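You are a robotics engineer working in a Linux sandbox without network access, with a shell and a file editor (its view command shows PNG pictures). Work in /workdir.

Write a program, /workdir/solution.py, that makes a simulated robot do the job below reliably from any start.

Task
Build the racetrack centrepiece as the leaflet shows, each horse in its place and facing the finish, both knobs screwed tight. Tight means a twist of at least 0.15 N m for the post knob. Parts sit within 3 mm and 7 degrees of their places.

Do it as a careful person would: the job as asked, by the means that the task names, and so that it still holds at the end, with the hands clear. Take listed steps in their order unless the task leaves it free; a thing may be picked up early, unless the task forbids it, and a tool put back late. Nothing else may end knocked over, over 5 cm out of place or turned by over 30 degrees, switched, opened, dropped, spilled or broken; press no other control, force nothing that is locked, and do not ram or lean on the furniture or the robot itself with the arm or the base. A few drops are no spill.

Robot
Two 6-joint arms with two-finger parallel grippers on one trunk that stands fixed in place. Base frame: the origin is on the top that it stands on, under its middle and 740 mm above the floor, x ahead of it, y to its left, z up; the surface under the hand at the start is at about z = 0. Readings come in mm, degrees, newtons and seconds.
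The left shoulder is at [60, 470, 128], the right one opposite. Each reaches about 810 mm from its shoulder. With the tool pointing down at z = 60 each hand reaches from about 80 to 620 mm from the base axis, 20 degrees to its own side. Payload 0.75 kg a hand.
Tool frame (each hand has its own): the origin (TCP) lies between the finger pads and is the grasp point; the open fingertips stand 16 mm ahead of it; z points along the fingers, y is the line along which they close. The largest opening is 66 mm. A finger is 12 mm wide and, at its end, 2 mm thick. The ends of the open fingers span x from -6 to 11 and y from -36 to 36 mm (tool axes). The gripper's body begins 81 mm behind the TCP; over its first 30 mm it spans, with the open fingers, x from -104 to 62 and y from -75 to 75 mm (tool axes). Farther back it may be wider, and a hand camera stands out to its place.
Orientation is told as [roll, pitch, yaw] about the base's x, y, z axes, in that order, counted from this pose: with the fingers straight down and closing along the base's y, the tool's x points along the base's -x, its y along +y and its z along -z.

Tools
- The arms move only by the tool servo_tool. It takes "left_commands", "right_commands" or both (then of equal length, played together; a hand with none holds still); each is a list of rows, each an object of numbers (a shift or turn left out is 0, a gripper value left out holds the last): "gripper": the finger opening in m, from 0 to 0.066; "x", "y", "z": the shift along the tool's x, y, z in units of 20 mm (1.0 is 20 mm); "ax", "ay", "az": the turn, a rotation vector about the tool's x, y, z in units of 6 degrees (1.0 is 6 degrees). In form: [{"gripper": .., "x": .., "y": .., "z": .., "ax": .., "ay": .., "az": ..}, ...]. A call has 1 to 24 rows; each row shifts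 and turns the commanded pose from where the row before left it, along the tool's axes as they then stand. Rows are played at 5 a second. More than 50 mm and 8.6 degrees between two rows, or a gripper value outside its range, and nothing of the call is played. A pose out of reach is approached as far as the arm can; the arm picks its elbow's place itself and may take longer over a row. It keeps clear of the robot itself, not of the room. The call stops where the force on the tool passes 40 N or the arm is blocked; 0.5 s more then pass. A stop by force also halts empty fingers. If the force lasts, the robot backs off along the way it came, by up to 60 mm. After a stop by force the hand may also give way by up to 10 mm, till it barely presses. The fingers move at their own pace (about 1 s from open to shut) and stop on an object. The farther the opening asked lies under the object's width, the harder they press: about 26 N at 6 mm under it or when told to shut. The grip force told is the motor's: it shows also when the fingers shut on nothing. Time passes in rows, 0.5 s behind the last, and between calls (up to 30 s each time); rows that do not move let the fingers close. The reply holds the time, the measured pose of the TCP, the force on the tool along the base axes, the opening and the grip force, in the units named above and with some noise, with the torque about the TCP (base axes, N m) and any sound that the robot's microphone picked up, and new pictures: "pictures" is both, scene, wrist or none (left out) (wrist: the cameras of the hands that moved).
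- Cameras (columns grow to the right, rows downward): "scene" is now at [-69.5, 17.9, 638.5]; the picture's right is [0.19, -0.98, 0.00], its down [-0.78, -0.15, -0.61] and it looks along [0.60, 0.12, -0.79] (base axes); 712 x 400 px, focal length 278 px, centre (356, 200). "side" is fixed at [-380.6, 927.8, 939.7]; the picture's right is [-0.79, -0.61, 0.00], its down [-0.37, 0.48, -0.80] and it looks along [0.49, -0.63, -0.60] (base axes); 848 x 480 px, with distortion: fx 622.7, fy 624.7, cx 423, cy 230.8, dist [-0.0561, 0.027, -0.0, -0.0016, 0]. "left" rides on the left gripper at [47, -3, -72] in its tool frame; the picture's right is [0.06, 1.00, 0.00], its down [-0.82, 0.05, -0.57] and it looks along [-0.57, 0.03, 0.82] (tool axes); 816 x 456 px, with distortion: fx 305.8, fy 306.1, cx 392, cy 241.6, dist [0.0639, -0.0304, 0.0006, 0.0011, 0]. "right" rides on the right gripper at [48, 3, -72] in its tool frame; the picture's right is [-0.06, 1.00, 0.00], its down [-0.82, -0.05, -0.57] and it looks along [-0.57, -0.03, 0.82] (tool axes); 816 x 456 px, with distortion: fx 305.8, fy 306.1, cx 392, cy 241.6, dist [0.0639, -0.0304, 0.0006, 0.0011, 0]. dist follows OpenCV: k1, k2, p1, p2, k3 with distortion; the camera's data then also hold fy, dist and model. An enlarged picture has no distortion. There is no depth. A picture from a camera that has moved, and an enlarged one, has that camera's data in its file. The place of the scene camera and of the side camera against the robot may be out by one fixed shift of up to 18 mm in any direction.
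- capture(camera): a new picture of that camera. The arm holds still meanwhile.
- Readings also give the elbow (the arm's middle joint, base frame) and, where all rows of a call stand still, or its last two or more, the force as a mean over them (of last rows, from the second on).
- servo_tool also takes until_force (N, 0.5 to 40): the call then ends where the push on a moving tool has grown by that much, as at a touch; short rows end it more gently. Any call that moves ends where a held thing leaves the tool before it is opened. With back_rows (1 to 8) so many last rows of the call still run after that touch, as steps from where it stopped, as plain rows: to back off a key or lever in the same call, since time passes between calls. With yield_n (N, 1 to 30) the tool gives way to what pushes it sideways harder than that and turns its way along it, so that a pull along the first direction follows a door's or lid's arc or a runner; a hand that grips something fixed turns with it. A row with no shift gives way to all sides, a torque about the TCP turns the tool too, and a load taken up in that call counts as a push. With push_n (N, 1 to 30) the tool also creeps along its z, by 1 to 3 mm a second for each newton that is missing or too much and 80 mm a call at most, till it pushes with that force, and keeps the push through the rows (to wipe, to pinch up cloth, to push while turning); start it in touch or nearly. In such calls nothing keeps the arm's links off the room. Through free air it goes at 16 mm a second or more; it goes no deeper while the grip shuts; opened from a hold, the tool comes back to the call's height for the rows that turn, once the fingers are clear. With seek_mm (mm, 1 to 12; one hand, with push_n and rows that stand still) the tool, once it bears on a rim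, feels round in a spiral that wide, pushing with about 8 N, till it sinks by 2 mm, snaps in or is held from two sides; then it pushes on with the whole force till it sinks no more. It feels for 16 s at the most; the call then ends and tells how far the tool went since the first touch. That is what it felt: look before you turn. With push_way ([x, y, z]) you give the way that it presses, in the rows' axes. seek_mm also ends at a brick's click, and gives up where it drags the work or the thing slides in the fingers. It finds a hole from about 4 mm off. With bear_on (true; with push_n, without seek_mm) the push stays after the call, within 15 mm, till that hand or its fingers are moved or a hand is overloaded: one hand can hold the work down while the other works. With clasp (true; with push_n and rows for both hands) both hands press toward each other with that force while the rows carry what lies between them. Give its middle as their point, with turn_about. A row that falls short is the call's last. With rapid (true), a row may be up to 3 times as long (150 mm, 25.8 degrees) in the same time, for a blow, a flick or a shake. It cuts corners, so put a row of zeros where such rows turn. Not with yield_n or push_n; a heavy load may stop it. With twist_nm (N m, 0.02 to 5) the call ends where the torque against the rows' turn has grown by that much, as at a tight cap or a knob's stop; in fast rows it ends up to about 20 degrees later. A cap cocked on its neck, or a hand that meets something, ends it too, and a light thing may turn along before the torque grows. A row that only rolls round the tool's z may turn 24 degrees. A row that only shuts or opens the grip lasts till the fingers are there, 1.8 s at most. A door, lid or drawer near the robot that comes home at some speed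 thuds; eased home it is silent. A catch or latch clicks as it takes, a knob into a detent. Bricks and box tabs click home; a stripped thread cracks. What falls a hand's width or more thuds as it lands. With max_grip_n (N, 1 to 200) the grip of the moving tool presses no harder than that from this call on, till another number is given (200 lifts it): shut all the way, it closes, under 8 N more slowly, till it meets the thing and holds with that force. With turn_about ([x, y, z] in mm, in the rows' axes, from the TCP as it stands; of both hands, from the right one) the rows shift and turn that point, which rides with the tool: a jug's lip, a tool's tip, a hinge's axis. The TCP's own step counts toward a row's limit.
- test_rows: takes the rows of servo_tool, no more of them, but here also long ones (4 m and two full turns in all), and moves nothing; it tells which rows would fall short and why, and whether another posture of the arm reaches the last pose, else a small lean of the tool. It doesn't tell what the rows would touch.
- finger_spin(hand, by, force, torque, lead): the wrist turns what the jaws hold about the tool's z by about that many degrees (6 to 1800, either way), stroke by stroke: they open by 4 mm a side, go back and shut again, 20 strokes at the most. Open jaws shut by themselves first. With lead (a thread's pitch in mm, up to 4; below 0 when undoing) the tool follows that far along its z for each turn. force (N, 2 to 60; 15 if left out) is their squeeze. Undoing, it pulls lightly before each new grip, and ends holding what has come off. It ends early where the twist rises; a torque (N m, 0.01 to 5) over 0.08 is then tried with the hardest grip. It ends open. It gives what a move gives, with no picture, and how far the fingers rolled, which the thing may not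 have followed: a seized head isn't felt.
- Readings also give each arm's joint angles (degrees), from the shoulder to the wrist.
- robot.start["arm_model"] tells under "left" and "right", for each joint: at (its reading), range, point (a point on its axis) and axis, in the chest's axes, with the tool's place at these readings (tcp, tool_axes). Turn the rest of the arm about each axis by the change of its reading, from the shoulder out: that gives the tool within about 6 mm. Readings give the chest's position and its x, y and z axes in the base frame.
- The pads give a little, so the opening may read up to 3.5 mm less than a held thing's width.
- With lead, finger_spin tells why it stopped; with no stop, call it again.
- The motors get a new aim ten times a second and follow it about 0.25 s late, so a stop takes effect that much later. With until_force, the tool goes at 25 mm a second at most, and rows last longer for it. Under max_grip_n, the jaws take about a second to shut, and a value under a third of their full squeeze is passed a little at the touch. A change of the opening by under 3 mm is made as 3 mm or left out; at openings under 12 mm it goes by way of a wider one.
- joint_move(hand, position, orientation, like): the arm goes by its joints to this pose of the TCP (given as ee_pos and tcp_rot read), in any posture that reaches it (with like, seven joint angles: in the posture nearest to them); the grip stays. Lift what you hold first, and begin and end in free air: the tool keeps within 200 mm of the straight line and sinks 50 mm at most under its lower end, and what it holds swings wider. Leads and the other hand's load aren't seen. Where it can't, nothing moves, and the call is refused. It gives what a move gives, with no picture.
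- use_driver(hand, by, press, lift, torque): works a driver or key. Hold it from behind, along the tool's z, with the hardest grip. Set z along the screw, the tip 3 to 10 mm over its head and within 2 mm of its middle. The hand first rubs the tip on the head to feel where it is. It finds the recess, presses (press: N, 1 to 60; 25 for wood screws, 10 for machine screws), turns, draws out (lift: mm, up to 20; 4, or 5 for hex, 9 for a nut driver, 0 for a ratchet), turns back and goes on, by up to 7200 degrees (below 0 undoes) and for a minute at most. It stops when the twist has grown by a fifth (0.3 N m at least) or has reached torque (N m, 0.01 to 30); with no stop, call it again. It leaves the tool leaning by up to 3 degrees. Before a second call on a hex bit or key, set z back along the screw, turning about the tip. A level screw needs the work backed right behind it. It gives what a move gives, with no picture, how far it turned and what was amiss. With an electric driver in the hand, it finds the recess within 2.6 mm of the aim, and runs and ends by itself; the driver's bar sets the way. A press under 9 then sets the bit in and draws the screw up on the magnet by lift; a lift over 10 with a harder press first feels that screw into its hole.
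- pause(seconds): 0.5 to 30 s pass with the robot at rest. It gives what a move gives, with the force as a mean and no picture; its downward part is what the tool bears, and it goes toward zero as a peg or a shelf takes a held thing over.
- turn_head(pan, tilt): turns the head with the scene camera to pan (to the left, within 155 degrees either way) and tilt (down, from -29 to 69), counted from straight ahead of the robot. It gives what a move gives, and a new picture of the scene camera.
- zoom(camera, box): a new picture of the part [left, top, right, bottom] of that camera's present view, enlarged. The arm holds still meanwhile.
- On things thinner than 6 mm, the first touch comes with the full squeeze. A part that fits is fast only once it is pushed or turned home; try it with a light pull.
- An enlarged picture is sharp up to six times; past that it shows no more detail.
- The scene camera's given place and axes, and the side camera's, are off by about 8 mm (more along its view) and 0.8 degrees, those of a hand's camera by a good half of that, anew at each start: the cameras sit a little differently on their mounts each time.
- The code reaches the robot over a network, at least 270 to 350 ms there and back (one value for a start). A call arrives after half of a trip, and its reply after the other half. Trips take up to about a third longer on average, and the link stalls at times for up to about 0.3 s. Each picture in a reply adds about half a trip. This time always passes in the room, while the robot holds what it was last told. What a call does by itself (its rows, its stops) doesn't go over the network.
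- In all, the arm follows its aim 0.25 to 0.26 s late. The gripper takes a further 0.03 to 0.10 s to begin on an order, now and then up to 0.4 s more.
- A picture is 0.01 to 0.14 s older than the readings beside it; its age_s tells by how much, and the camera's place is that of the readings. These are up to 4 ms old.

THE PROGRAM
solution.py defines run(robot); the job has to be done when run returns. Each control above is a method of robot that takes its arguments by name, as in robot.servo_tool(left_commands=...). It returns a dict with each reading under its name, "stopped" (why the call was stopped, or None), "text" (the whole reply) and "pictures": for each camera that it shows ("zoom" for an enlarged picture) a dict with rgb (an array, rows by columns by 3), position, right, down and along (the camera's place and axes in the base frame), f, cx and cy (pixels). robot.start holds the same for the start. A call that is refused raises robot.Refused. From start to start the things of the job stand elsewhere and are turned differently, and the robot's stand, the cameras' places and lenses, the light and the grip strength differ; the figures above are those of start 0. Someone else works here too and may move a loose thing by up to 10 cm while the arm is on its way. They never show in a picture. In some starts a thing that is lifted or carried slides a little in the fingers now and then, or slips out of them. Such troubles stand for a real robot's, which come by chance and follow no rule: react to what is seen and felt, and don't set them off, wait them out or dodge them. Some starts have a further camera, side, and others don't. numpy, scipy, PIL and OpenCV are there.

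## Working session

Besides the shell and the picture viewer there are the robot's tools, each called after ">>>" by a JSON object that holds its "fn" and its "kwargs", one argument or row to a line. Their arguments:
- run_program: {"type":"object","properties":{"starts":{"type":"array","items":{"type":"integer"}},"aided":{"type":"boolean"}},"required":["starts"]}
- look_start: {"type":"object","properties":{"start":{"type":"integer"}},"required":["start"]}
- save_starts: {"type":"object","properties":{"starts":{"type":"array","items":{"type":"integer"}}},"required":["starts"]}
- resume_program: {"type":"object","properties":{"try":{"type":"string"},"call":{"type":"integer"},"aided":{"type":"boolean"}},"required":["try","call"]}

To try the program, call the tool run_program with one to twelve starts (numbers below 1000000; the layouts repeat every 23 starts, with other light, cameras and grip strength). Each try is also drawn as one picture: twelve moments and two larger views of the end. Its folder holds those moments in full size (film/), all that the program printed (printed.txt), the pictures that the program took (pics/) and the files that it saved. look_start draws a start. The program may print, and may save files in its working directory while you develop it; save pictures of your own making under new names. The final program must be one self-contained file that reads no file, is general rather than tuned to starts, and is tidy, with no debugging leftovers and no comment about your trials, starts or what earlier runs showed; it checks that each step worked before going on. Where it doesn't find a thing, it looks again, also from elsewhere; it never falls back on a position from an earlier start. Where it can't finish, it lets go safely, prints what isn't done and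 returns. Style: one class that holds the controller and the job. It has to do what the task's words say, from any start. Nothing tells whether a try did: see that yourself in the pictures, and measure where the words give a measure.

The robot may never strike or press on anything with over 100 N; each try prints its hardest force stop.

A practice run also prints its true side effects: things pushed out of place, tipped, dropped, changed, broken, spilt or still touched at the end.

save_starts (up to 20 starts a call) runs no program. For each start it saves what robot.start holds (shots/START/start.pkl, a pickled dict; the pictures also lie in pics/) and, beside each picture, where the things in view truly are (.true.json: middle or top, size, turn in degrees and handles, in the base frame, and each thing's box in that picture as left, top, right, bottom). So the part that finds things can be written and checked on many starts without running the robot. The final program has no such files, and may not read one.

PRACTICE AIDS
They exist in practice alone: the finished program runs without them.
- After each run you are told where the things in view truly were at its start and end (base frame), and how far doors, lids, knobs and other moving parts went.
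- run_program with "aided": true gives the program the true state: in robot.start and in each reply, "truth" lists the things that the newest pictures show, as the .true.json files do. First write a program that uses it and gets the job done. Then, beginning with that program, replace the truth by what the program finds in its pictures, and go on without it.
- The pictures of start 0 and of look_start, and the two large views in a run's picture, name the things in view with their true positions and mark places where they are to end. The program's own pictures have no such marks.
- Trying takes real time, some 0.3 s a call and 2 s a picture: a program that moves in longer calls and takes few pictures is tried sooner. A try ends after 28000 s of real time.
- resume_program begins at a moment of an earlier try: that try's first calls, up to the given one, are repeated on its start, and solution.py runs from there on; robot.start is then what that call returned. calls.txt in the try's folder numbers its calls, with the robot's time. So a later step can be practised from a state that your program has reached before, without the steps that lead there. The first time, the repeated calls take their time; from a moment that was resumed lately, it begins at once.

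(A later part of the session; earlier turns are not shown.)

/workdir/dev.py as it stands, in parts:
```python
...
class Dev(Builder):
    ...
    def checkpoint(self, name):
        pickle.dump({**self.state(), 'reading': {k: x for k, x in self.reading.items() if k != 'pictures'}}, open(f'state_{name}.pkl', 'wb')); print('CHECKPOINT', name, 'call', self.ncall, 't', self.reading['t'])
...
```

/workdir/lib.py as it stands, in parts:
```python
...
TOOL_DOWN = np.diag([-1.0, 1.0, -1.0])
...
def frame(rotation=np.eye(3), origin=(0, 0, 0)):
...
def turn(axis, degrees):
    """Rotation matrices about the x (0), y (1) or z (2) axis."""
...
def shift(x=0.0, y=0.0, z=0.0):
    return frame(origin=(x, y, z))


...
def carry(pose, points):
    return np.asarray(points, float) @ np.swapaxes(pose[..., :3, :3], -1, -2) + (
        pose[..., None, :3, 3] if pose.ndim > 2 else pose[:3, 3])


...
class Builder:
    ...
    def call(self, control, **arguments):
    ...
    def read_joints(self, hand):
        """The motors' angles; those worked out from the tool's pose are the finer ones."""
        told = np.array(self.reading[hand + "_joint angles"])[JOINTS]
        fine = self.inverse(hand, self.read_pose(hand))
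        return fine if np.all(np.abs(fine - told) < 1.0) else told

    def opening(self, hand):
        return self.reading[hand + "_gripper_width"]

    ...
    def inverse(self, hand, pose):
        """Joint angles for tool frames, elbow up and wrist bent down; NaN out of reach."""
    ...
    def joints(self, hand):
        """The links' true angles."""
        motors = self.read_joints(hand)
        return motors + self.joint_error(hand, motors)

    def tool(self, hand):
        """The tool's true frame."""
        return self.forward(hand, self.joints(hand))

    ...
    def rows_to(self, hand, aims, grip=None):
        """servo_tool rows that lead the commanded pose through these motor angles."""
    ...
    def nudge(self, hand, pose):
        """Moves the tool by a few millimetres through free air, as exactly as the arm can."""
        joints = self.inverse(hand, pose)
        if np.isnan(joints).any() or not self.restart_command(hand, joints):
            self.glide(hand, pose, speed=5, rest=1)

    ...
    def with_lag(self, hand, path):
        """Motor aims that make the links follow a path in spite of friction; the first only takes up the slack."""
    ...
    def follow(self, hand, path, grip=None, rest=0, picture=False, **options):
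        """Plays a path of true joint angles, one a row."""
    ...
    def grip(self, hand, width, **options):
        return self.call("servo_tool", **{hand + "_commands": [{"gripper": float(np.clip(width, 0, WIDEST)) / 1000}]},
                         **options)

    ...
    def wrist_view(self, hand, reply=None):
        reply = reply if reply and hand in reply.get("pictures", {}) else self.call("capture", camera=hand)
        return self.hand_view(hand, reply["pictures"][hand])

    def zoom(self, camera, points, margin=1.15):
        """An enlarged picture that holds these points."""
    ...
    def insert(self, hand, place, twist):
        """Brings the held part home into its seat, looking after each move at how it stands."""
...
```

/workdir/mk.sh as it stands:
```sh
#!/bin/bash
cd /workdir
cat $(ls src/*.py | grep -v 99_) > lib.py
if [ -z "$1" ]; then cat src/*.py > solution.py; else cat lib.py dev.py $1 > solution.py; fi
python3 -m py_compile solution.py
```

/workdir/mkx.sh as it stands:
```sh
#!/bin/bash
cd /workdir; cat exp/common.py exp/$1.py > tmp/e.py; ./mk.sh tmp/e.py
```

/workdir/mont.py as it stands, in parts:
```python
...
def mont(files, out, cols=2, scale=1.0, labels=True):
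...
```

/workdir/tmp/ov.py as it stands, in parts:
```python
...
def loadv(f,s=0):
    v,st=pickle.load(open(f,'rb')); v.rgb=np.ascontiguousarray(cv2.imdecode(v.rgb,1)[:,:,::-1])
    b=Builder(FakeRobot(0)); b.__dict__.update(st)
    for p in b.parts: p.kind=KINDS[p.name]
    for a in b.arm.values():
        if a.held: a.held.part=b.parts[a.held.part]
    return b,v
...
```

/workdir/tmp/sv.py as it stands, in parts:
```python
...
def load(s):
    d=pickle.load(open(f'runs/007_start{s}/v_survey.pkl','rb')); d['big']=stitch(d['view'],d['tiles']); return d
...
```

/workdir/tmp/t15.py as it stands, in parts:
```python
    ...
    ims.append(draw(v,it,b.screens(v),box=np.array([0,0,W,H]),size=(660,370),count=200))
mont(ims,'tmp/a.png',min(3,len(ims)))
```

```bash
cd /workdir && cut -c1-230 runs/017_start29/log.txt | grep -v "^left_\|^right_\|^chest\|^head" | head -70
```

```text
317 start t 544.1 pos [ 1.2   0.87 27.09] q6 29.1 lag [ 0.02 -0.14  0.11  0.35 -0.4  -0.03] F [-0.3, -1.1, 9.2] Mz 0.032 open 22.8 None
318 turn 64 t 547.6 pos [ 1.52 -1.22 26.84] q6 92.0 lag [-0.07 -2.15 -0.05  0.14 -0.06  0.46] F [5.3, 5.1, 0.9] Mz -0.068 open 22.8 None
319 turn 128 t 550.6 pos [ 0.13 -1.94 26.73] q6 155.6 lag [ 0.09 -2.12 -0.03 -0.38 -0.08  0.69] F [6.3, 5.3, 2.2] Mz -0.017 open 22.8 None
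320 open t 551.8 pos [ 0.73 -2.53 25.54] q6 156.1 lag [ 0.08 -2.21 -0.13 -0.12  0.03  0.25] F [5.2, 5.0, 2.3] Mz 0.014 open 35.8 None
326 back t 569.9 pos [ 0.4   0.87 27.25] q6 -152.1 lag [ 0.03 -0.65 -0.24 -0.01 -0.19 -0.1 ] F [-2.2, -0.8, -0.3] Mz -0.000 open 35.8 None
327 nudged t 570.9 pos [-0.19 -0.25 27.84] q6 -152.1 lag [-0.17 -2.47  0.23  0.24 -0.48  0.3 ] F [4.9, 5.2, 1.5] Mz 0.000 open 35.8 None
328 shut t 572.2 pos [-0.19 -0.36 28.83] q6 -151.9 lag [-0.08 -2.38  0.28  0.05 -0.54  0.1 ] F [4.1, 4.5, 1.3] Mz 0.011 open 23.0 None
329 turn 192 t 575.2 pos [-0.69 -0.04 28.79] q6 -88.3 lag [ 0.09 -2.   -0.16 -0.17 -0.01  0.54] F [4.0, 3.9, 0.4] Mz -0.040 open 23.0 None
330 turn 256 t 579.2 pos [ 0.41 -0.05 28.46] q6 -24.2 lag [-0.1  -0.22 -0.49 -0.11  0.01  0.47] F [-2.1, -1.0, 0.4] Mz -0.050 open 23.0 None
331 turn 320 t 583.0 pos [ 0.    0.48 28.21] q6 40.1 lag [-0.04 -1.09  0.15  0.14 -0.15  0.17] F [3.2, 3.4, 4.5] Mz -0.040 open 23.0 None
332 turn 384 t 586.8 pos [ 0.81 -0.56 27.96] q6 103.9 lag [ 0.01 -0.12  0.24  0.08 -0.09  0.32] F [0.2, 0.2, 5.5] Mz -0.060 open 23.0 None
333 open t 587.9 pos [ 1.01 -0.56 26.34] q6 104.2 lag [ 0.05 -0.33  0.23  0.04 -0.07  0.07] F [0.4, 0.6, 1.9] Mz 0.010 open 36.0 None
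338 back t 598.1 pos [-0.39 -0.43 29.19] q6 -147.9 lag [ 0.04 -2.07 -0.38  0.09 -0.12 -0.37] F [3.6, 2.4, 0.2] Mz 0.009 open 36.0 None
339 nudged t 599.1 pos [ 0.5   0.65 28.07] q6 -148.1 lag [-0.11 -0.13 -0.23  0.05 -0.06 -0.14] F [-0.1, -0.2, 2.1] Mz -0.010 open 36.0 None
340 shut t 600.5 pos [ 1.1   0.65 27.88] q6 -148.2 lag [-0.04 -0.13 -0.26  0.01  0.11 -0.07] F [0.2, -0.5, 3.3] Mz 0.031 open 22.6 None
341 turn 448 t 603.5 pos [ 0.6   0.18 27.61] q6 -84.0 lag [ 0.04 -1.22  0.19  0.15  0.32  0.18] F [5.2, 3.0, 5.1] Mz -0.039 open 22.6 None
342 turn 512 t 606.5 pos [ 0.71 -0.35 27.28] q6 -20.1 lag [-0.09 -0.1   0.18  0.24 -0.01  0.21] F [3.1, 1.8, 11.5] Mz -0.070 open 22.6 None
343 turn 576 t 609.5 pos [ 0.01 -0.13 27.19] q6 43.8 lag [ 0.05 -0.04  0.13  0.28  0.02  0.39] F [3.8, 2.5, 11.2] Mz -0.041 open 22.6 None
344 turn 640 t 612.8 pos [ 0.11 -0.25 27.15] q6 107.8 lag [-0.1  -0.16  0.35  0.14 -0.53  0.32] F [-2.0, -1.7, 2.1] Mz -0.030 open 22.6 None
345 open t 614.0 pos [ 0.21 -0.17 26.43] q6 107.9 lag [-0.   -0.24  0.32 -0.08 -0.47  0.25] F [0.9, 0.6, 3.4] Mz -0.039 open 35.5 None
350 back t 624.4 pos [-1.1   0.06 26.47] q6 -151.5 lag [ 0.01 -2.17 -0.08 -0.09 -0.2  -0.52] F [2.1, 2.3, -1.5] Mz 0.020 open 35.5 None
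351 nudged t 625.4 pos [-0.79 -0.14 26.57] q6 -151.7 lag [-0.24 -0.02 -0.9   0.26  0.03 -0.33] F [-3.8, -3.5, -0.8] Mz -0.000 open 35.5 None
352 shut t 626.6 pos [-0.29 -0.56 26.35] q6 -151.8 lag [-0.06 -0.05 -0.9   0.04  0.05 -0.22] F [-4.3, -3.6, -0.3] Mz -0.010 open 22.9 None
353 turn 704 t 630.4 pos [ 0.79  0.88 26.18] q6 -87.8 lag [ 0.04 -0.41 -0.27  0.03 -0.48  0.25] F [-4.9, -5.6, 0.3] Mz -0.040 open 22.9 None
354 turn 768 t 634.5 pos [ 0.41 -0.86 25.98] q6 -23.7 lag [-0.02 -2.09 -0.09  0.14 -0.03  0.15] F [4.5, 5.0, 2.4] Mz -0.060 open 22.9 None
355 turn 832 t 638.3 pos [-0.5  -0.03 26.17] q6 40.1 lag [ 0.05 -0.09 -0.66 -0.03  0.03  0.36] F [-3.4, -1.8, 0.2] Mz -0.050 open 22.9 None
356 turn 896 t 641.3 pos [ 0.41 -0.06 25.56] q6 104.0 lag [-0.02 -0.12  0.18 -0.02 -0.23  0.39] F [0.6, 0.6, 6.9] Mz -0.069 open 22.9 None
357 open t 642.5 pos [ 0.3  -0.06 23.93] q6 104.3 lag [-0.   -0.35  0.21 -0.08 -0.32  0.12] F [0.4, 0.0, 2.0] Mz -0.030 open 35.9 None
362 back t 652.7 pos [-1.    0.57 27.91] q6 -148.5 lag [-0.04 -1.87 -0.49 -0.07  0.15  0.04] F [0.8, 0.3, -0.4] Mz -0.009 open 35.9 None
363 nudged t 653.7 pos [ 0.01 -0.25 25.56] q6 -148.0 lag [-0.14 -0.16 -0.67  0.21  0.1   0.03] F [-5.7, -4.6, -1.2] Mz 0.010 open 35.9 None
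364 shut t 654.9 pos [ 0.4   0.06 25.26] q6 -148.0 lag [-0.14 -0.27 -0.57  0.21  0.11  0.04] F [-5.0, -3.7, 0.2] Mz -0.030 open 22.4 None
365 turn 960 t 658.2 pos [-0.1  -0.15 24.87] q6 -84.2 lag [-0.01 -2.18 -0.03 -0.03 -0.08  0.25] F [4.8, 3.0, 0.0] Mz -0.080 open 22.4 None
366 turn 1024 t 662.0 pos [ 0.1   0.16 24.77] q6 -20.5 lag [-0.08 -0.22 -0.57  0.15  0.08  0.53] F [-1.4, -1.5, -0.5] Mz -0.040 open 22.4 None
367 turn 1088 t 665.4 pos [ 0.2   0.16 24.46] q6 43.8 lag [ 0.08 -1.21  0.24  0.17 -0.31  0.24] F [5.1, 4.3, 4.5] Mz -0.060 open 22.4 None
368 turn 1152 t 668.4 pos [ 0.3   0.06 24.38] q6 107.8 lag [-0.03 -1.17  0.17  0.11 -0.22  0.21] F [-0.7, -0.4, -2.3] Mz -0.050 open 22.4 None
369 open t 669.5 pos [ 0.   -0.24 23.87] q6 107.8 lag [-0.02 -1.17  0.07  0.09 -0.21  0.22] F [3.7, 3.2, 2.1] Mz 0.010 open 36.4 None
374 back t 679.9 pos [ 0.71 -0.35 26.87] q6 -152.1 lag [ 0.11 -1.23 -0.26 -0.08 -0.24  0.17] F [-0.9, -0.9, -2.0] Mz 0.010 open 36.4 None
375 nudged t 680.9 pos [-0.6   0.06 23.56] q6 -151.7 lag [ 0.11 -1.26 -0.04  0.04 -0.16  0.25] F [3.8, 1.4, 1.0] Mz 0.010 open 36.4 None
376 shut t 682.1 pos [-0.8   0.06 23.16] q6 -151.4 lag [ 0.1  -1.24 -0.15  0.03 -0.07 -0.06] F [1.3, 1.1, 1.0] Mz 0.010 open 22.8 None
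377 turn 1216 t 685.1 pos [ 0.1   0.16 23.67] q6 -87.8 lag [-0.2  -1.27 -0.73  0.05  0.02  0.29] F [-1.3, -0.2, -1.9] Mz 0.000 open 22.8 None
378 turn 1280 t 688.4 pos [ 0.   -0.04 23.48] q6 -24.0 lag [-0.02 -1.19  0.06  0.06  0.08  0.55] F [2.6, 1.9, -0.1] Mz -0.010 open 22.8 None
379 turn 1344 t 691.4 pos [-0.2   0.35 22.45] q6 40.1 lag [ 0.04 -0.25 -0.28  0.12 -0.03  0.42] F [-1.0, -2.9, 1.9] Mz -0.060 open 22.8 None
380 turn 1408 t 694.8 pos [-0.1   0.36 22.28] q6 104.1 lag [-0.02 -2.23 -0.09 -0.25  0.07  0.4 ] F [5.8, 5.8, -0.3] Mz -0.060 open 22.8 None
381 open t 696.0 pos [-0.11  0.37 22.28] q6 104.4 lag [-0.06 -2.24 -0.07 -0.16  0.06  0.15] F [3.3, 3.3, -1.1] Mz 0.030 open 35.8 None
386 back t 706.2 pos [ 1.2   0.25 26.67] q6 -148.4 lag [ 0.02 -1.2  -0.3  -0.04  0.03 -0.1 ] F [0.4, 1.0, -0.6] Mz 0.020 open 35.8 None
387 nudged t 707.1 pos [ 0.4  -0.34 23.07] q6 -148.2 lag [ 0.22 -0.18 -0.06 -0.17 -0.01  0.18] F [1.1, 1.1, 2.9] Mz -0.010 open 35.8 None
388 shut t 708.5 pos [ 0.1  -0.24 21.86] q6 -148.1 lag [ 0.12 -0.31 -0.1  -0.05 -0.02  0.08] F [-2.9, -3.5, 1.3] Mz 0.011 open 22.3 None
389 turn 1472 t 711.9 pos [-0.    0.36 22.06] q6 -84.4 lag [ 0.03 -2.42 -0.27  0.18 -0.28  0.34] F [3.0, 2.3, -1.5] Mz -0.050 open 22.3 None
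390 turn 1536 t 714.9 pos [ 0.09  0.46 22.06] q6 -20.4 lag [-0.03 -2.45  0.3   0.06 -0.36  0.38] F [2.1, 2.8, -0.5] Mz -0.050 open 22.3 None
391 turn 1600 t 717.8 pos [-0.01  0.56 21.97] q6 43.5 lag [ 0.02 -2.28  0.08 -0.08 -0.07  0.42] F [5.5, 6.1, -0.1] Mz -0.020 open 22.3 None
STOP 392 servo_tool stopped in row 5 (right hand): the torque grew by the amount asked; the commanded pose is now the measured one
393 turn 1664 t 720.6 pos [-1.21  0.45 21.95] q6 62.6 lag [-0.   -1.23 -0.31  0.    0.    0.1 ] F [-1.2, -2.0, -1.9] Mz -0.000 open 22.3 None
 [0.2, 0.5, -0.9]
right joints allow a turn about the tool's z of: [110.0, -230.0]
stopped in row 5 (right hand): the torque grew by the amount asked; the commanded pose is now the measured one
394 open t 721.8 pos [-1.21  0.45 21.95] q6 62.6 lag [-0.   -1.23 -0.31  0.    0.    0.1 ] F [-1.7, -1.6, -1.9] Mz -0.060 open 36.2 None
399 back t 732.0 pos [ 2.02 -1.54 25.08] q6 -150.1 lag [ 0.05 -1.3  -0.46  0.01  0.03 -0.61] F [-2.7, -2.2, -2.1] Mz 0.031 open 36.2 None
400 nudged t 733.0 pos [-0.2  -0.04 24.66] q6 -150.5 lag [ 0.13 -1.21  0.26  0.28 -0.45 -0.16] F [3.3, 1.8, 1.7] Mz 0.010 open 36.2 None
401 shut t 734.4 pos [-0.9   0.36 24.15] q6 -150.5 lag [ 0.05 -1.24  0.19  0.23 -0.45 -0.23] F [3.3, 2.0, 2.8] Mz -0.000 open 22.6 None
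402 turn 1728 t 737.3 pos [ 0.3  -0.25 23.89] q6 -86.7 lag [-0.08 -0.94  0.12 -0.1  -0.17  0.45] F [-0.6, 1.0, 5.1] Mz -0.020 open 22.6 None
403 turn 1792 t 740.3 pos [-0.    0.08 23.72] q6 -22.6 lag [0.05 0.18 0.1  0.04 0.08 0.39] F [0.6, 1.0, 7.5] Mz -0.030 open 22.6 None
404 turn 1856 t 743.3 pos [ 0.6  -0.23 23.5 ] q6 41.6 lag [-0.17  0.09 -0.21  0.39 -0.06  0.12] F [-4.2, -4.6, 2.6] Mz -0.000 open 22.6 None
405 turn 1920 t 746.7 pos [ 1.   -0.24 23.31] q6 105.7 lag [ 0.11  0.14  0.18  0.22 -0.1   0.07] F [-0.6, -0.4, 6.8] Mz -0.029 open 22.6 None
406 open t 747.8 pos [ 0.69  0.75 19.15] q6 105.8 lag [ 0.09 -0.45  0.26 -0.01 -0.15 -0.02] F [-1.0, -0.3, 0.9] Mz -0.010 open 35.5 None
411 back t 758.0 pos [ 0.1   0.27 26.88] q6 -149.8 lag [ 0.1  -2.22 -0.29 -0.09 -0.21 -0.1 ] F [4.1, 3.1, -1.0] Mz -0.040 open 35.5 None
412 nudged t 759.1 pos [-0.2   0.16 23.67] q6 -149.7 lag [-0.2  -0.13 -0.02  0.21 -0.08  0.21] F [0.0, 0.8, 2.8] Mz -0.020 open 35.5 None
413 shut t 760.2 pos [ 0.3  -0.26 23.25] q6 -149.7 lag [-0.01 -0.16 -0.05 -0.01 -0.01  0.22] F [1.1, 1.3, 3.7] Mz 0.001 open 23.0 None
414 turn 1984 t 764.0 pos [ 0.19  0.49 23.13] q6 -85.7 lag [-0.04  0.16  0.16  0.18 -0.11  0.3 ] F [0.5, -0.3, 7.9] Mz -0.031 open 23.0 None
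415 turn 2048 t 767.0 pos [ 0.91 -0.64 22.81] q6 -21.6 lag [-0.1   0.13  0.21  0.37  0.23  0.2 ] F [0.4, -0.2, 7.5] Mz -0.060 open 23.0 None
416 turn 2112 t 770.8 pos [ 0.6  -0.53 22.5 ] q6 42.2 lag [ 0.2   0.14  0.18  0.38 -0.24  0.37] F [1.8, -0.5, 8.2] Mz -0.052 open 23.0 None
```

```bash
cd /workdir && cut -c1-200 runs/017_start29/log.txt | tail -8; ls runs/017_start29/v | tr '\n' ' '; python3 - <<'E'
import sys,glob; sys.path.insert(0,'tmp')
from ov import *
ims=[]
for f in sorted(glob.glob('runs/017_start29/v/*zleft.pkl')):
    b,v=loadv(f); H,W=v.rgb.shape[:2]
    im=v.rgb[:,W//2-200:W//2+200,::-1].copy(); cv2.putText(im,f[-14:-10],(5,20),0,0.7,(0,0,255),2); ims.append(im)
mont(ims,'tmp/a.png',5)
E
```

```text
415 turn 2048 t 767.0 pos [ 0.91 -0.64 22.81] q6 -21.6 lag [-0.1   0.13  0.21  0.37  0.23  0.2 ] F [0.4, -0.2, 7.5] Mz -0.060 open 23.0 None
416 turn 2112 t 770.8 pos [ 0.6  -0.53 22.5 ] q6 42.2 lag [ 0.2   0.14  0.18  0.38 -0.24  0.37] F [1.8, -0.5, 8.2] Mz -0.052 open 23.0 None
417 turn 2176 t 773.7 pos [ 0.7  -0.35 22.19] q6 106.0 lag [ 0.08  0.07  0.28  0.17 -0.31  0.59] F [-0.4, -1.4, 9.1] Mz -0.040 open 23.0 None
418 open t 774.9 pos [ 0.8  -0.24 19.56] q6 106.4 lag [ 0.07 -0.24  0.24  0.2  -0.27  0.18] F [0.8, -0.9, 1.7] Mz -0.040 open 36.0 None
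423 back t 785.1 pos [-1.11  1.06 27.96] q6 -150.4 lag [ 0.05 -2.1  -0.26 -0.15 -0.33 -0.13] F [2.2, 1.6, -0.9] Mz 0.020 open 36.0 None
424 nudged t 786.1 pos [ 0.51 -0.84 23.88] q6 -150.2 lag [-0.11 -0.07 -0.06 -0.08 -0.06  0.18] F [0.0, 1.2, 1.6] Mz 0.040 open 36.0 None
425 shut t 787.3 pos [ 0.82 -1.45 21.54] q6 -150.2 lag [-0.03 -0.41 -0.01 -0.08 -0.22  0.16] F [-3.2, -1.7, 0.7] Mz -0.040 open 22.4 None
real 438 cpu 2
0321_right.pkl 0322_zscene.pkl 0323_zleft.pkl 0334_right.pkl 0335_zscene.pkl 0336_zleft.pkl 0346_right.pkl 0347_zscene.pkl 0348_zleft.pkl 0358_right.pkl 0359_zscene.pkl 0360_zleft.pkl 0370_right.pkl 0371_zscene.pkl 0372_zleft.pkl 0382_right.pkl 0383_zscene.pkl 0384_zleft.pkl 0395_right.pkl 0396_zscene.pkl 0397_zleft.pkl 0407_right.pkl 0408_zscene.pkl 0409_zleft.pkl 0419_right.pkl 0420_zscene.pkl 0421_zleft.pkl 
```

View /workdir/tmp/a.png

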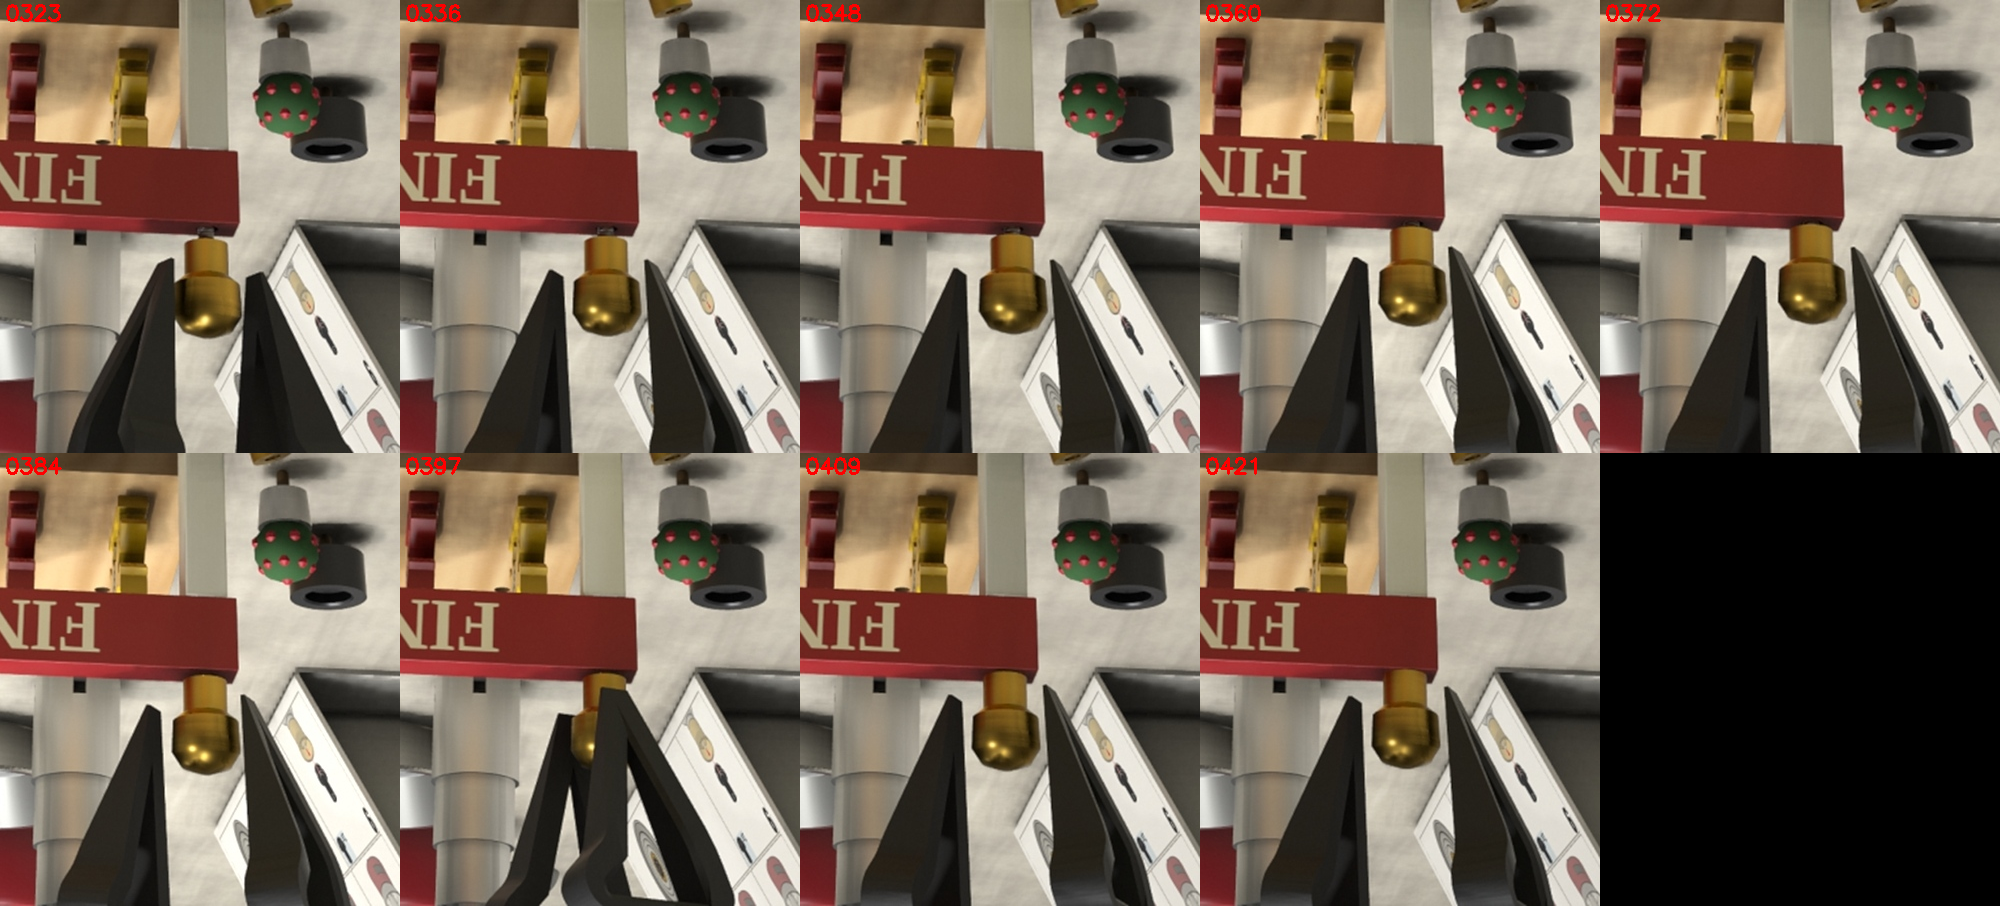

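```bash
cd /workdir && python3 - <<'E'
import pickle
L=pickle.load(open('/workdir/runs/017_start29/log.pkl','rb'))
for n,(c,kw,r) in enumerate(L,318):
    ex=[l for l in r['text'].split('\n') if not l.startswith(('left_','right_','chest','head','t:','right joints'))]
    if 388<=n<=404 or any('heard' in l for l in ex): print(n,c,r['t'],r.get('right_torque'),r.get('right_force'),r.get('right_finger_force'),r.get('right_gripper_width'),r['right_joint angles'][-1],[e[:150] for e in ex])
print(L[74][1])
E
cat runs/017_start29/printed.txt | tail -5 | cut -c1-300
```

```text
388 servo_tool 708.5 [0.13, -0.13, -0.01] [-2.9, -3.5, 1.3] 28.2 22.3 -152.1 []
389 servo_tool 711.9 [-0.14, 0.12, 0.05] [3.0, 2.3, -1.5] 28.3 22.3 -88.4 []
390 servo_tool 714.9 [0.08, -0.11, 0.05] [2.1, 2.8, -0.5] 27.8 22.3 -24.4 []
391 servo_tool 717.8 [0.04, 0.02, 0.02] [5.5, 6.1, -0.1] 28.3 22.3 39.6 []
392 servo_tool 719.6 [0.02, 0.1, 0.0] [0.2, 0.5, -0.9] 28.4 22.3 58.7 ['stopped in row 5 (right hand): the torque grew by the amount asked; the commanded pose is now the measured one']
393 joint_move 720.6 [0.11, -0.09, 0.0] [-1.2, -2.0, -1.9] 28.1 22.3 58.5 []
394 servo_tool 721.8 [0.12, -0.07, 0.06] [-1.7, -1.6, -1.9] 0.0 36.2 58.5 []Traceback (most recent call last):
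  File "<stdin>", line 5, in <module>
KeyError: 't'
```

```bash
cd /workdir && python3 - <<'E'
import pickle
L=pickle.load(open('/workdir/runs/017_start29/log.pkl','rb'))
for n,(c,kw,r) in enumerate(L,318):
    if 't' not in r: continue
    ex=[l for l in r['text'].split('\n') if not l.startswith(('left_','right_','chest','head','t:','right joints'))]
    if 398<=n<=406 or any('heard' in l for l in ex): print(n,c,r['t'],r.get('right_torque'),r.get('right_force'),r.get('right_finger_force'),r.get('right_gripper_width'),r['right_joint angles'][-1],[e[:150] for e in ex])
print(L[74][2]['text'])
E
grep -l heard runs/*/printed.txt | head; python3 - <<'E'
import pickle,glob,collections
C=collections.Counter()
for f in glob.glob('/workdir/runs/01*/log.pkl'):
    for c,kw,r in pickle.load(open(f,'rb')):
        for l in r['text'].split('\n'):
            if 'heard' in l: C[(f.split('/')[-2],l)]+=1
print(C)
E
```

```text
398 servo_tool 728.6 [0.08, -0.1, -0.02] [-1.0, -1.4, -1.1] 0.1 36.2 -81.3 []
399 servo_tool 732.0 [0.11, -0.12, -0.03] [-2.7, -2.2, -2.1] 0.2 36.2 -154.1 []
400 joint_move 733.0 [-0.12, 0.07, -0.01] [3.3, 1.8, 1.7] 0.1 36.2 -154.6 []
401 servo_tool 734.4 [-0.08, 0.11, 0.0] [3.3, 2.0, 2.8] 27.7 22.6 -154.5 []
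402 servo_tool 737.3 [0.03, -0.03, 0.02] [-0.6, 1.0, 5.1] 27.3 22.6 -90.7 []
403 servo_tool 740.3 [0.02, 0.12, 0.03] [0.6, 1.0, 7.5] 28.5 22.6 -26.6 []
404 servo_tool 743.3 [-0.02, -0.1, 0.0] [-4.2, -4.6, 2.6] 28.8 22.6 37.6 []
405 servo_tool 746.7 [0.01, 0.08, 0.03] [-0.6, -0.4, 6.8] 28.3 22.6 101.7 []
406 servo_tool 747.8 [0.04, -0.1, 0.01] [-1.0, -0.3, 0.9] 0.0 35.5 101.7 []
t: 719.6
left_ee_pos: [331.0, 472.7, 276.7]
left_tcp_rot: [-0.8, -14.5, -91.8]
left_force: [0.4, -0.8, 1.4]
left_torque: [0.02, 0.14, -0.05]
left_gripper_width: 66.0
left_finger_force: 0.1
left_joint angles: [-10.9, -14.5, 0.0, 97.4, 14.2, 100.7, -100.5]
left_elbow: [42.9, 466.9, 432.8]
right_ee_pos: [386.5, -174.6, 157.4]
right_tcp_rot: [-0.6, 1.8, -17.3]
right_force: [0.2, 0.5, -0.9]
right_torque: [0.02, 0.1, 0.0]
right_gripper_width: 22.3
right_finger_force: 28.4
right_joint angles: [41.6, 17.7, 0.0, 79.7, 1.3, 84.0, 58.7]
right_elbow: [171.1, -372.1, 396.2]
right joints allow a turn about the tool's z of: [110.0, -230.0]
chest position: [0.1, -0.0, 128.1]
chest axes: [[1.0, 0.0, 0.0], [0.0, 1.0, 0.0], [0.0, 0.0, 1.0]]
head pan, tilt: [-4.6, 57.9]
stopped in row 5 (right hand): the torque grew by the amount asked; the commanded pose is now the measured one
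Counter({('015_start29', 'heard: thud'): 2})
```

```bash
cd /workdir && python3 - <<'E'
import sys,glob; sys.path.insert(0,'tmp')
from ov import *
ims=[];ref=None
for f in sorted(glob.glob('runs/017_start29/v/*zleft.pkl')):
    b,v=loadv(f); H,W=v.rgb.shape[:2]
    im=v.rgb[:,W//2-200:W//2+200].copy()
    g=cv2.cvtColor(im,cv2.COLOR_RGB2GRAY).astype(np.float32)
    if ref is None: ref=g
    def track(box):
        t=ref[box[1]:box[3],box[0]:box[2]]; r=cv2.matchTemplate(g,t,cv2.TM_CCOEFF_NORMED); y,x=np.unravel_index(r.argmax(),r.shape)
        dy=0.5*(r[y-1,x]-r[y+1,x])/(r[y-1,x]-2*r[y,x]+r[y+1,x])
        return np.array([x-box[0],y+dy-box[1]]),r.max()
    ban=track((5,140,110,235)); kn=track((186,270,232,342)); print(f[-14:-10],ban,kn,(kn[0]-ban[0])/2.7)
    x,y=int(ban[0][0]),int(round(ban[0][1]))
    im=cv2.resize(im[200+y:350+y,150+x:260+x,::-1],None,fx=3.5,fy=3.5,interpolation=cv2.INTER_CUBIC); cv2.putText(im,f[-14:-10],(5,20),0,0.7,(255,255,255),2); ims.append(im)
mont(ims,'tmp/a.png',5)
E
```

```text
0323 (array([0.  , 0.01]), np.float32(1.0)) (array([0.  , 0.02]), np.float32(0.9999997)) [0. 0.]
0336 (array([-1.  , -0.11]), np.float32(0.9878994)) (array([-2.  , -2.63]), np.float32(0.67600495)) [-0.37 -0.94]
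0348 (array([5.  , 0.08]), np.float32(0.99040824)) (array([ 3.  , -4.66]), np.float32(0.6671972)) [-0.74 -1.76]
0360 (array([ 5.  , -5.33]), np.float32(0.9844561)) (array([  4.  , -12.33]), np.float32(0.67676866)) [-0.37 -2.59]
0372 (array([ 5.  , -5.33]), np.float32(0.98051316)) (array([  2.  , -14.72]), np.float32(0.6253584)) [-1.11 -3.48]
0384 (array([-1.  , -5.52]), np.float32(0.9772313)) (array([ -3.  , -16.88]), np.float32(0.6630672)) [-0.74 -4.21]
0397 (array([-2.  , -5.67]), np.float32(0.9790904)) (array([ -49.  , -109.13]), np.float32(0.5736701)) [-17.41 -38.32]
0409 (array([-2.  , -5.83]), np.float32(0.9812022)) (array([ -3. , -20.9]), np.float32(0.6455716)) [-0.37 -5.58]
0421 (array([-2. , -5.9]), np.float32(0.9864746)) (array([ -4.  , -22.97]), np.float32(0.66405207)) [-0.74 -6.32]
```

View /workdir/tmp/a.png

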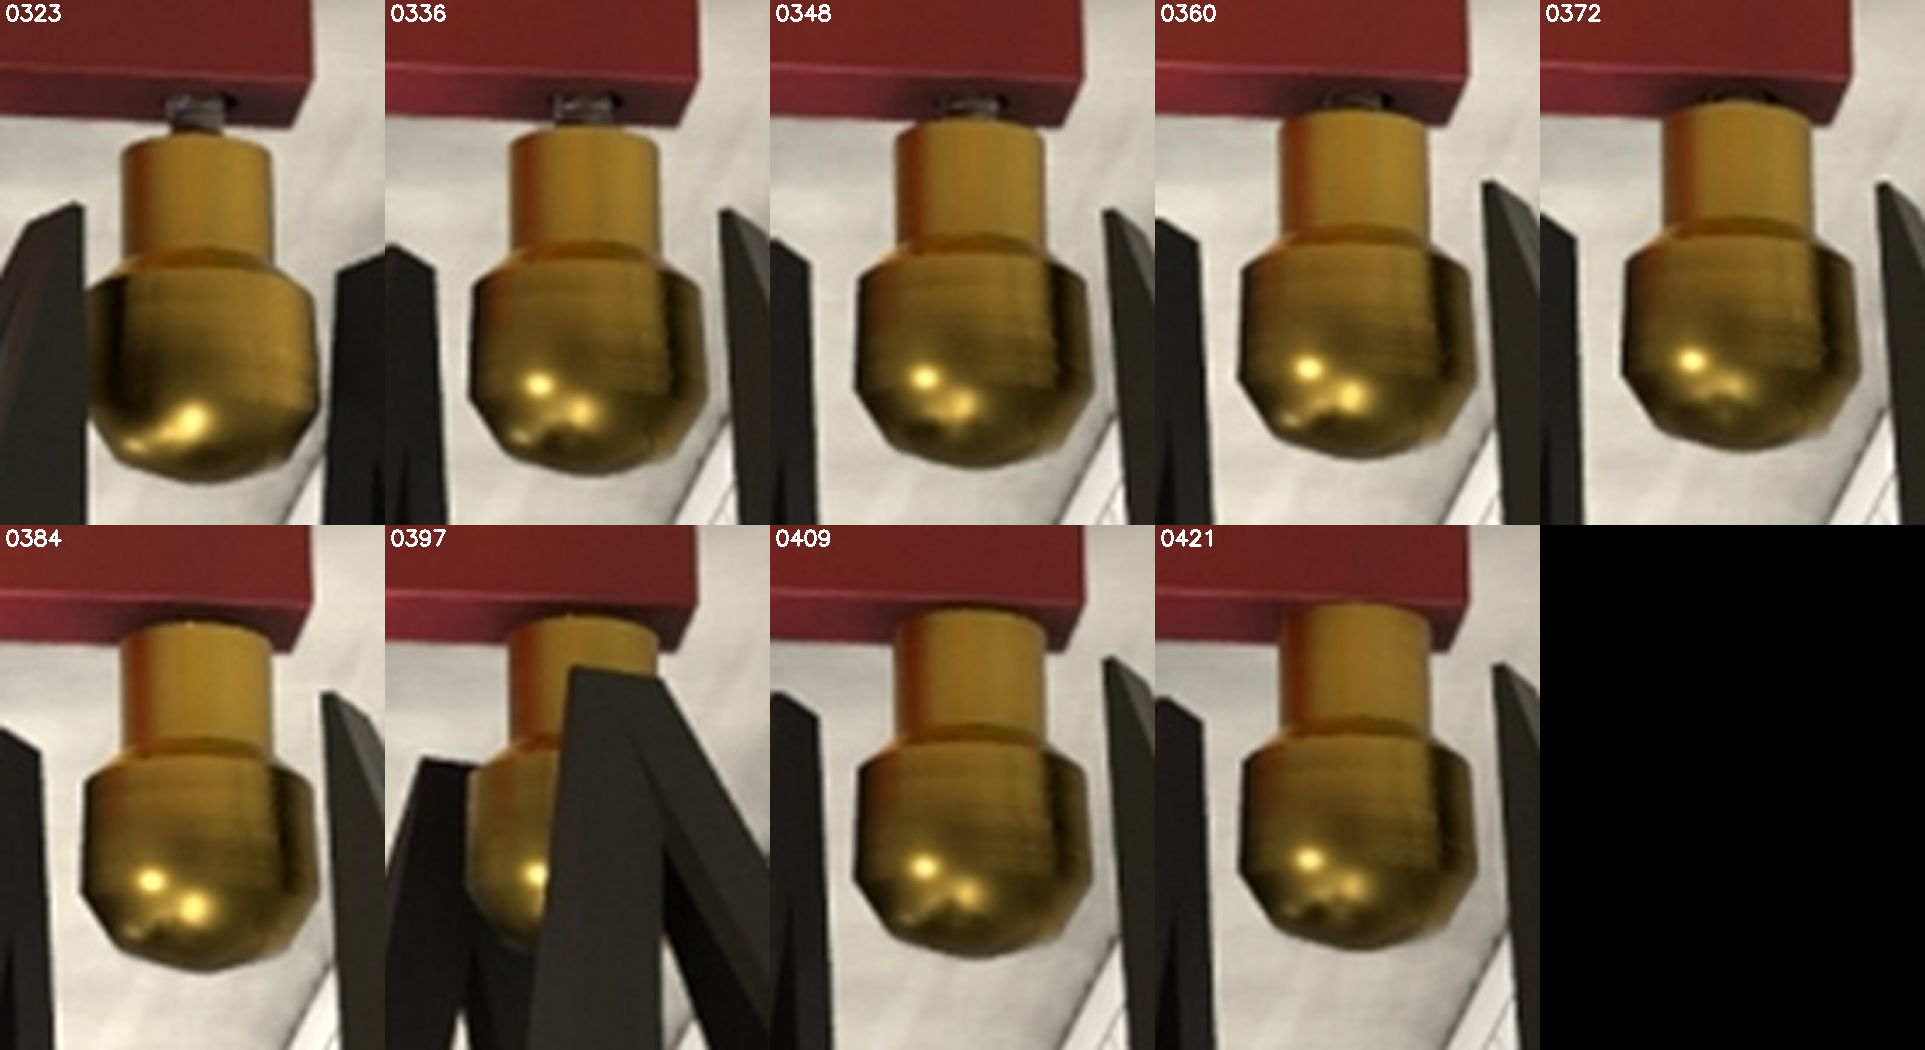

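```bash
cd /workdir && cat > exp/e13.py <<'E'
RESUME='/workdir/runs/015_start29/state_knob317.pkl'
def main(b):
    h='right'; held=b.arm[h].held; part=held.part; b.arm[h].held=None; b.ncall=425
    def info(tag):
        T=b.tool(h); r=b.reading
        lag=b.inverse(h,b.arm[h].command)-b.read_joints(h)
        print(b.ncall,tag,'t',r['t'],'pos',T[:3,3]-axis[:3,3],'q6 %.1f'%b.joints(h)[5],'lag %.2f'%lag[5],'F',r[h+'_force'],'Mz %.3f'%(np.array(r[h+'_torque'])@T[:3,2]),'open',b.opening(h),r['stopped'],[l for l in r['text'].split('\n') if 'heard' in l])
    st=pickle.load(open(RESUME,'rb')); keep=b.reading; b.reading=st['reading']
    knob=b.tool(h)@held.in_hand; b.reading=keep
    axis=shift(*knob[:3,3])
    pts=carry(knob,part.kind.shape.corners); pts=np.r_[pts,pts-(0,0,25)]
    g=shift(z=22.0)@frame(TOOL_DOWN)
    def tool_at(a): return axis@frame(turn(2,-a))@g
    angs=np.arange(0,360,1.0); qs=b.inverse(h,np.array([tool_at(a) for a in angs]))
    ang=angs[np.argmin(np.abs(qs[:,5]-b.joints(h)[5]))]
    b.nudge(h,tool_at(ang)); info('start'); stops=0
    for k in range(4):
        while b.joints(h)[5]<120 and stops<5:
            ang=angs[np.argmin(np.abs(qs[:,5]-b.joints(h)[5]))]
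            step=4.0 if not stops else 1.5
            path=b.inverse(h,np.array([tool_at(a) for a in ang+np.arange(1,9)*step]))
            rows=b.rows_to(h,b.with_lag(h,path))+[{}]*2
            r=b.call('servo_tool',right_commands=rows,twist_nm=0.2+0.05*stops); info('turn')
            if r['stopped']:
                stops+=1; b.checkpoint('stop%d'%b.ncall); b.call('pause',seconds=0.6); info('pause')
        b.grip(h,36); info('open')
        b.wrist_view(h); b.zoom('scene',pts); b.zoom('left',pts)
        if stops>=5: break
        now=angs[np.argmin(np.abs(qs[:,5]-b.joints(h)[5]))]; ang=now-(b.joints(h)[5]+150)
        b.follow(h,b.inverse(h,np.array([tool_at(a) for a in np.linspace(now,ang,36)[1:]])),rest=1)
        b.nudge(h,tool_at(ang)); b.grip(h,0); info('shut')
E
./mkx.sh e13
```

```text
(no output)
```

>>> {"fn": "resume_program", "kwargs": {
  "try": "017_start29",
  "call": 425
}}

```text
start 29: the program ran to its end; ended at 1077 s after 107 calls; force stops 0; side effects: none; picture: runs/018_start29/film.png
truly, at the start (base frame, mm): track fence middle [172.0, 322.0, 30.0], turned -125.0 degrees; track fence middle [213.0, 294.0, 30.0], turned -125.0 degrees; track fence middle [254.0, 265.0, 30.0], turned -125.0 degrees; track fence middle [295.0, 236.0, 30.0], turned -125.0 degrees; red racehorse middle [315.0, -324.0, 38.0], turned -92.0 degrees; blue racehorse middle [215.0, -320.0, 38.0], turned -92.0 degrees; yellow racehorse middle [365.0, -326.0, 38.0], turned -92.0 degrees; purple racehorse middle [265.0, -322.0, 38.0], turned -92.0 degrees; finish post middle [250.0, 390.0, 73.0], turned -125.0 degrees; finish post middle [315.0, 344.0, 73.0], turned -125.0 degrees; finish banner middle [578.0, -354.0, 13.0], turned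 115.0 degrees; rose bush middle [97.0, -266.0, 26.0], turned 48.0 degrees; rose bush middle [437.0, -307.0, 26.0], turned 124.0 degrees; podium middle [467.0, -391.0, 16.0], turned 17.0 degrees; gold trophy middle [451.0, 443.0, 21.0], turned 110.0 degrees; post knob middle [537.0, 362.0, 12.0], turned 128.0 degrees
truly, at the end (base frame, mm): track fence middle [172.0, 322.0, 30.0], turned -125.0 degrees; track fence middle [213.0, 294.0, 30.0], turned -125.0 degrees; track fence middle [254.0, 265.0, 30.0], turned -125.0 degrees; track fence middle [295.0, 236.0, 30.0], turned -125.0 degrees; red racehorse middle [315.0, -324.0, 38.0], turned -92.0 degrees; blue racehorse middle [215.0, -320.0, 38.0], turned -92.0 degrees; yellow racehorse middle [365.0, -326.0, 38.0], turned -92.0 degrees; purple racehorse middle [265.0, -322.0, 38.0], turned -92.0 degrees; finish post middle [266.0, -109.0, 28.0], turned 132.0 degrees; finish post middle [379.0, -174.0, 75.0], turned -3.0 degrees; finish banner middle [290.0, -176.0, 108.0], turned -179.0 degrees; rose bush middle [97.0, -266.0, 26.0], turned 48.0 degrees; rose bush middle [437.0, -307.0, 26.0], turned 124.0 degrees; podium middle [467.0, -391.0, 16.0], turned 17.0 degrees; gold trophy middle [451.0, 443.0, 21.0], turned 110.0 degrees; post knob middle [413.0, -164.0, 36.0], turned -9.0 degrees
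```

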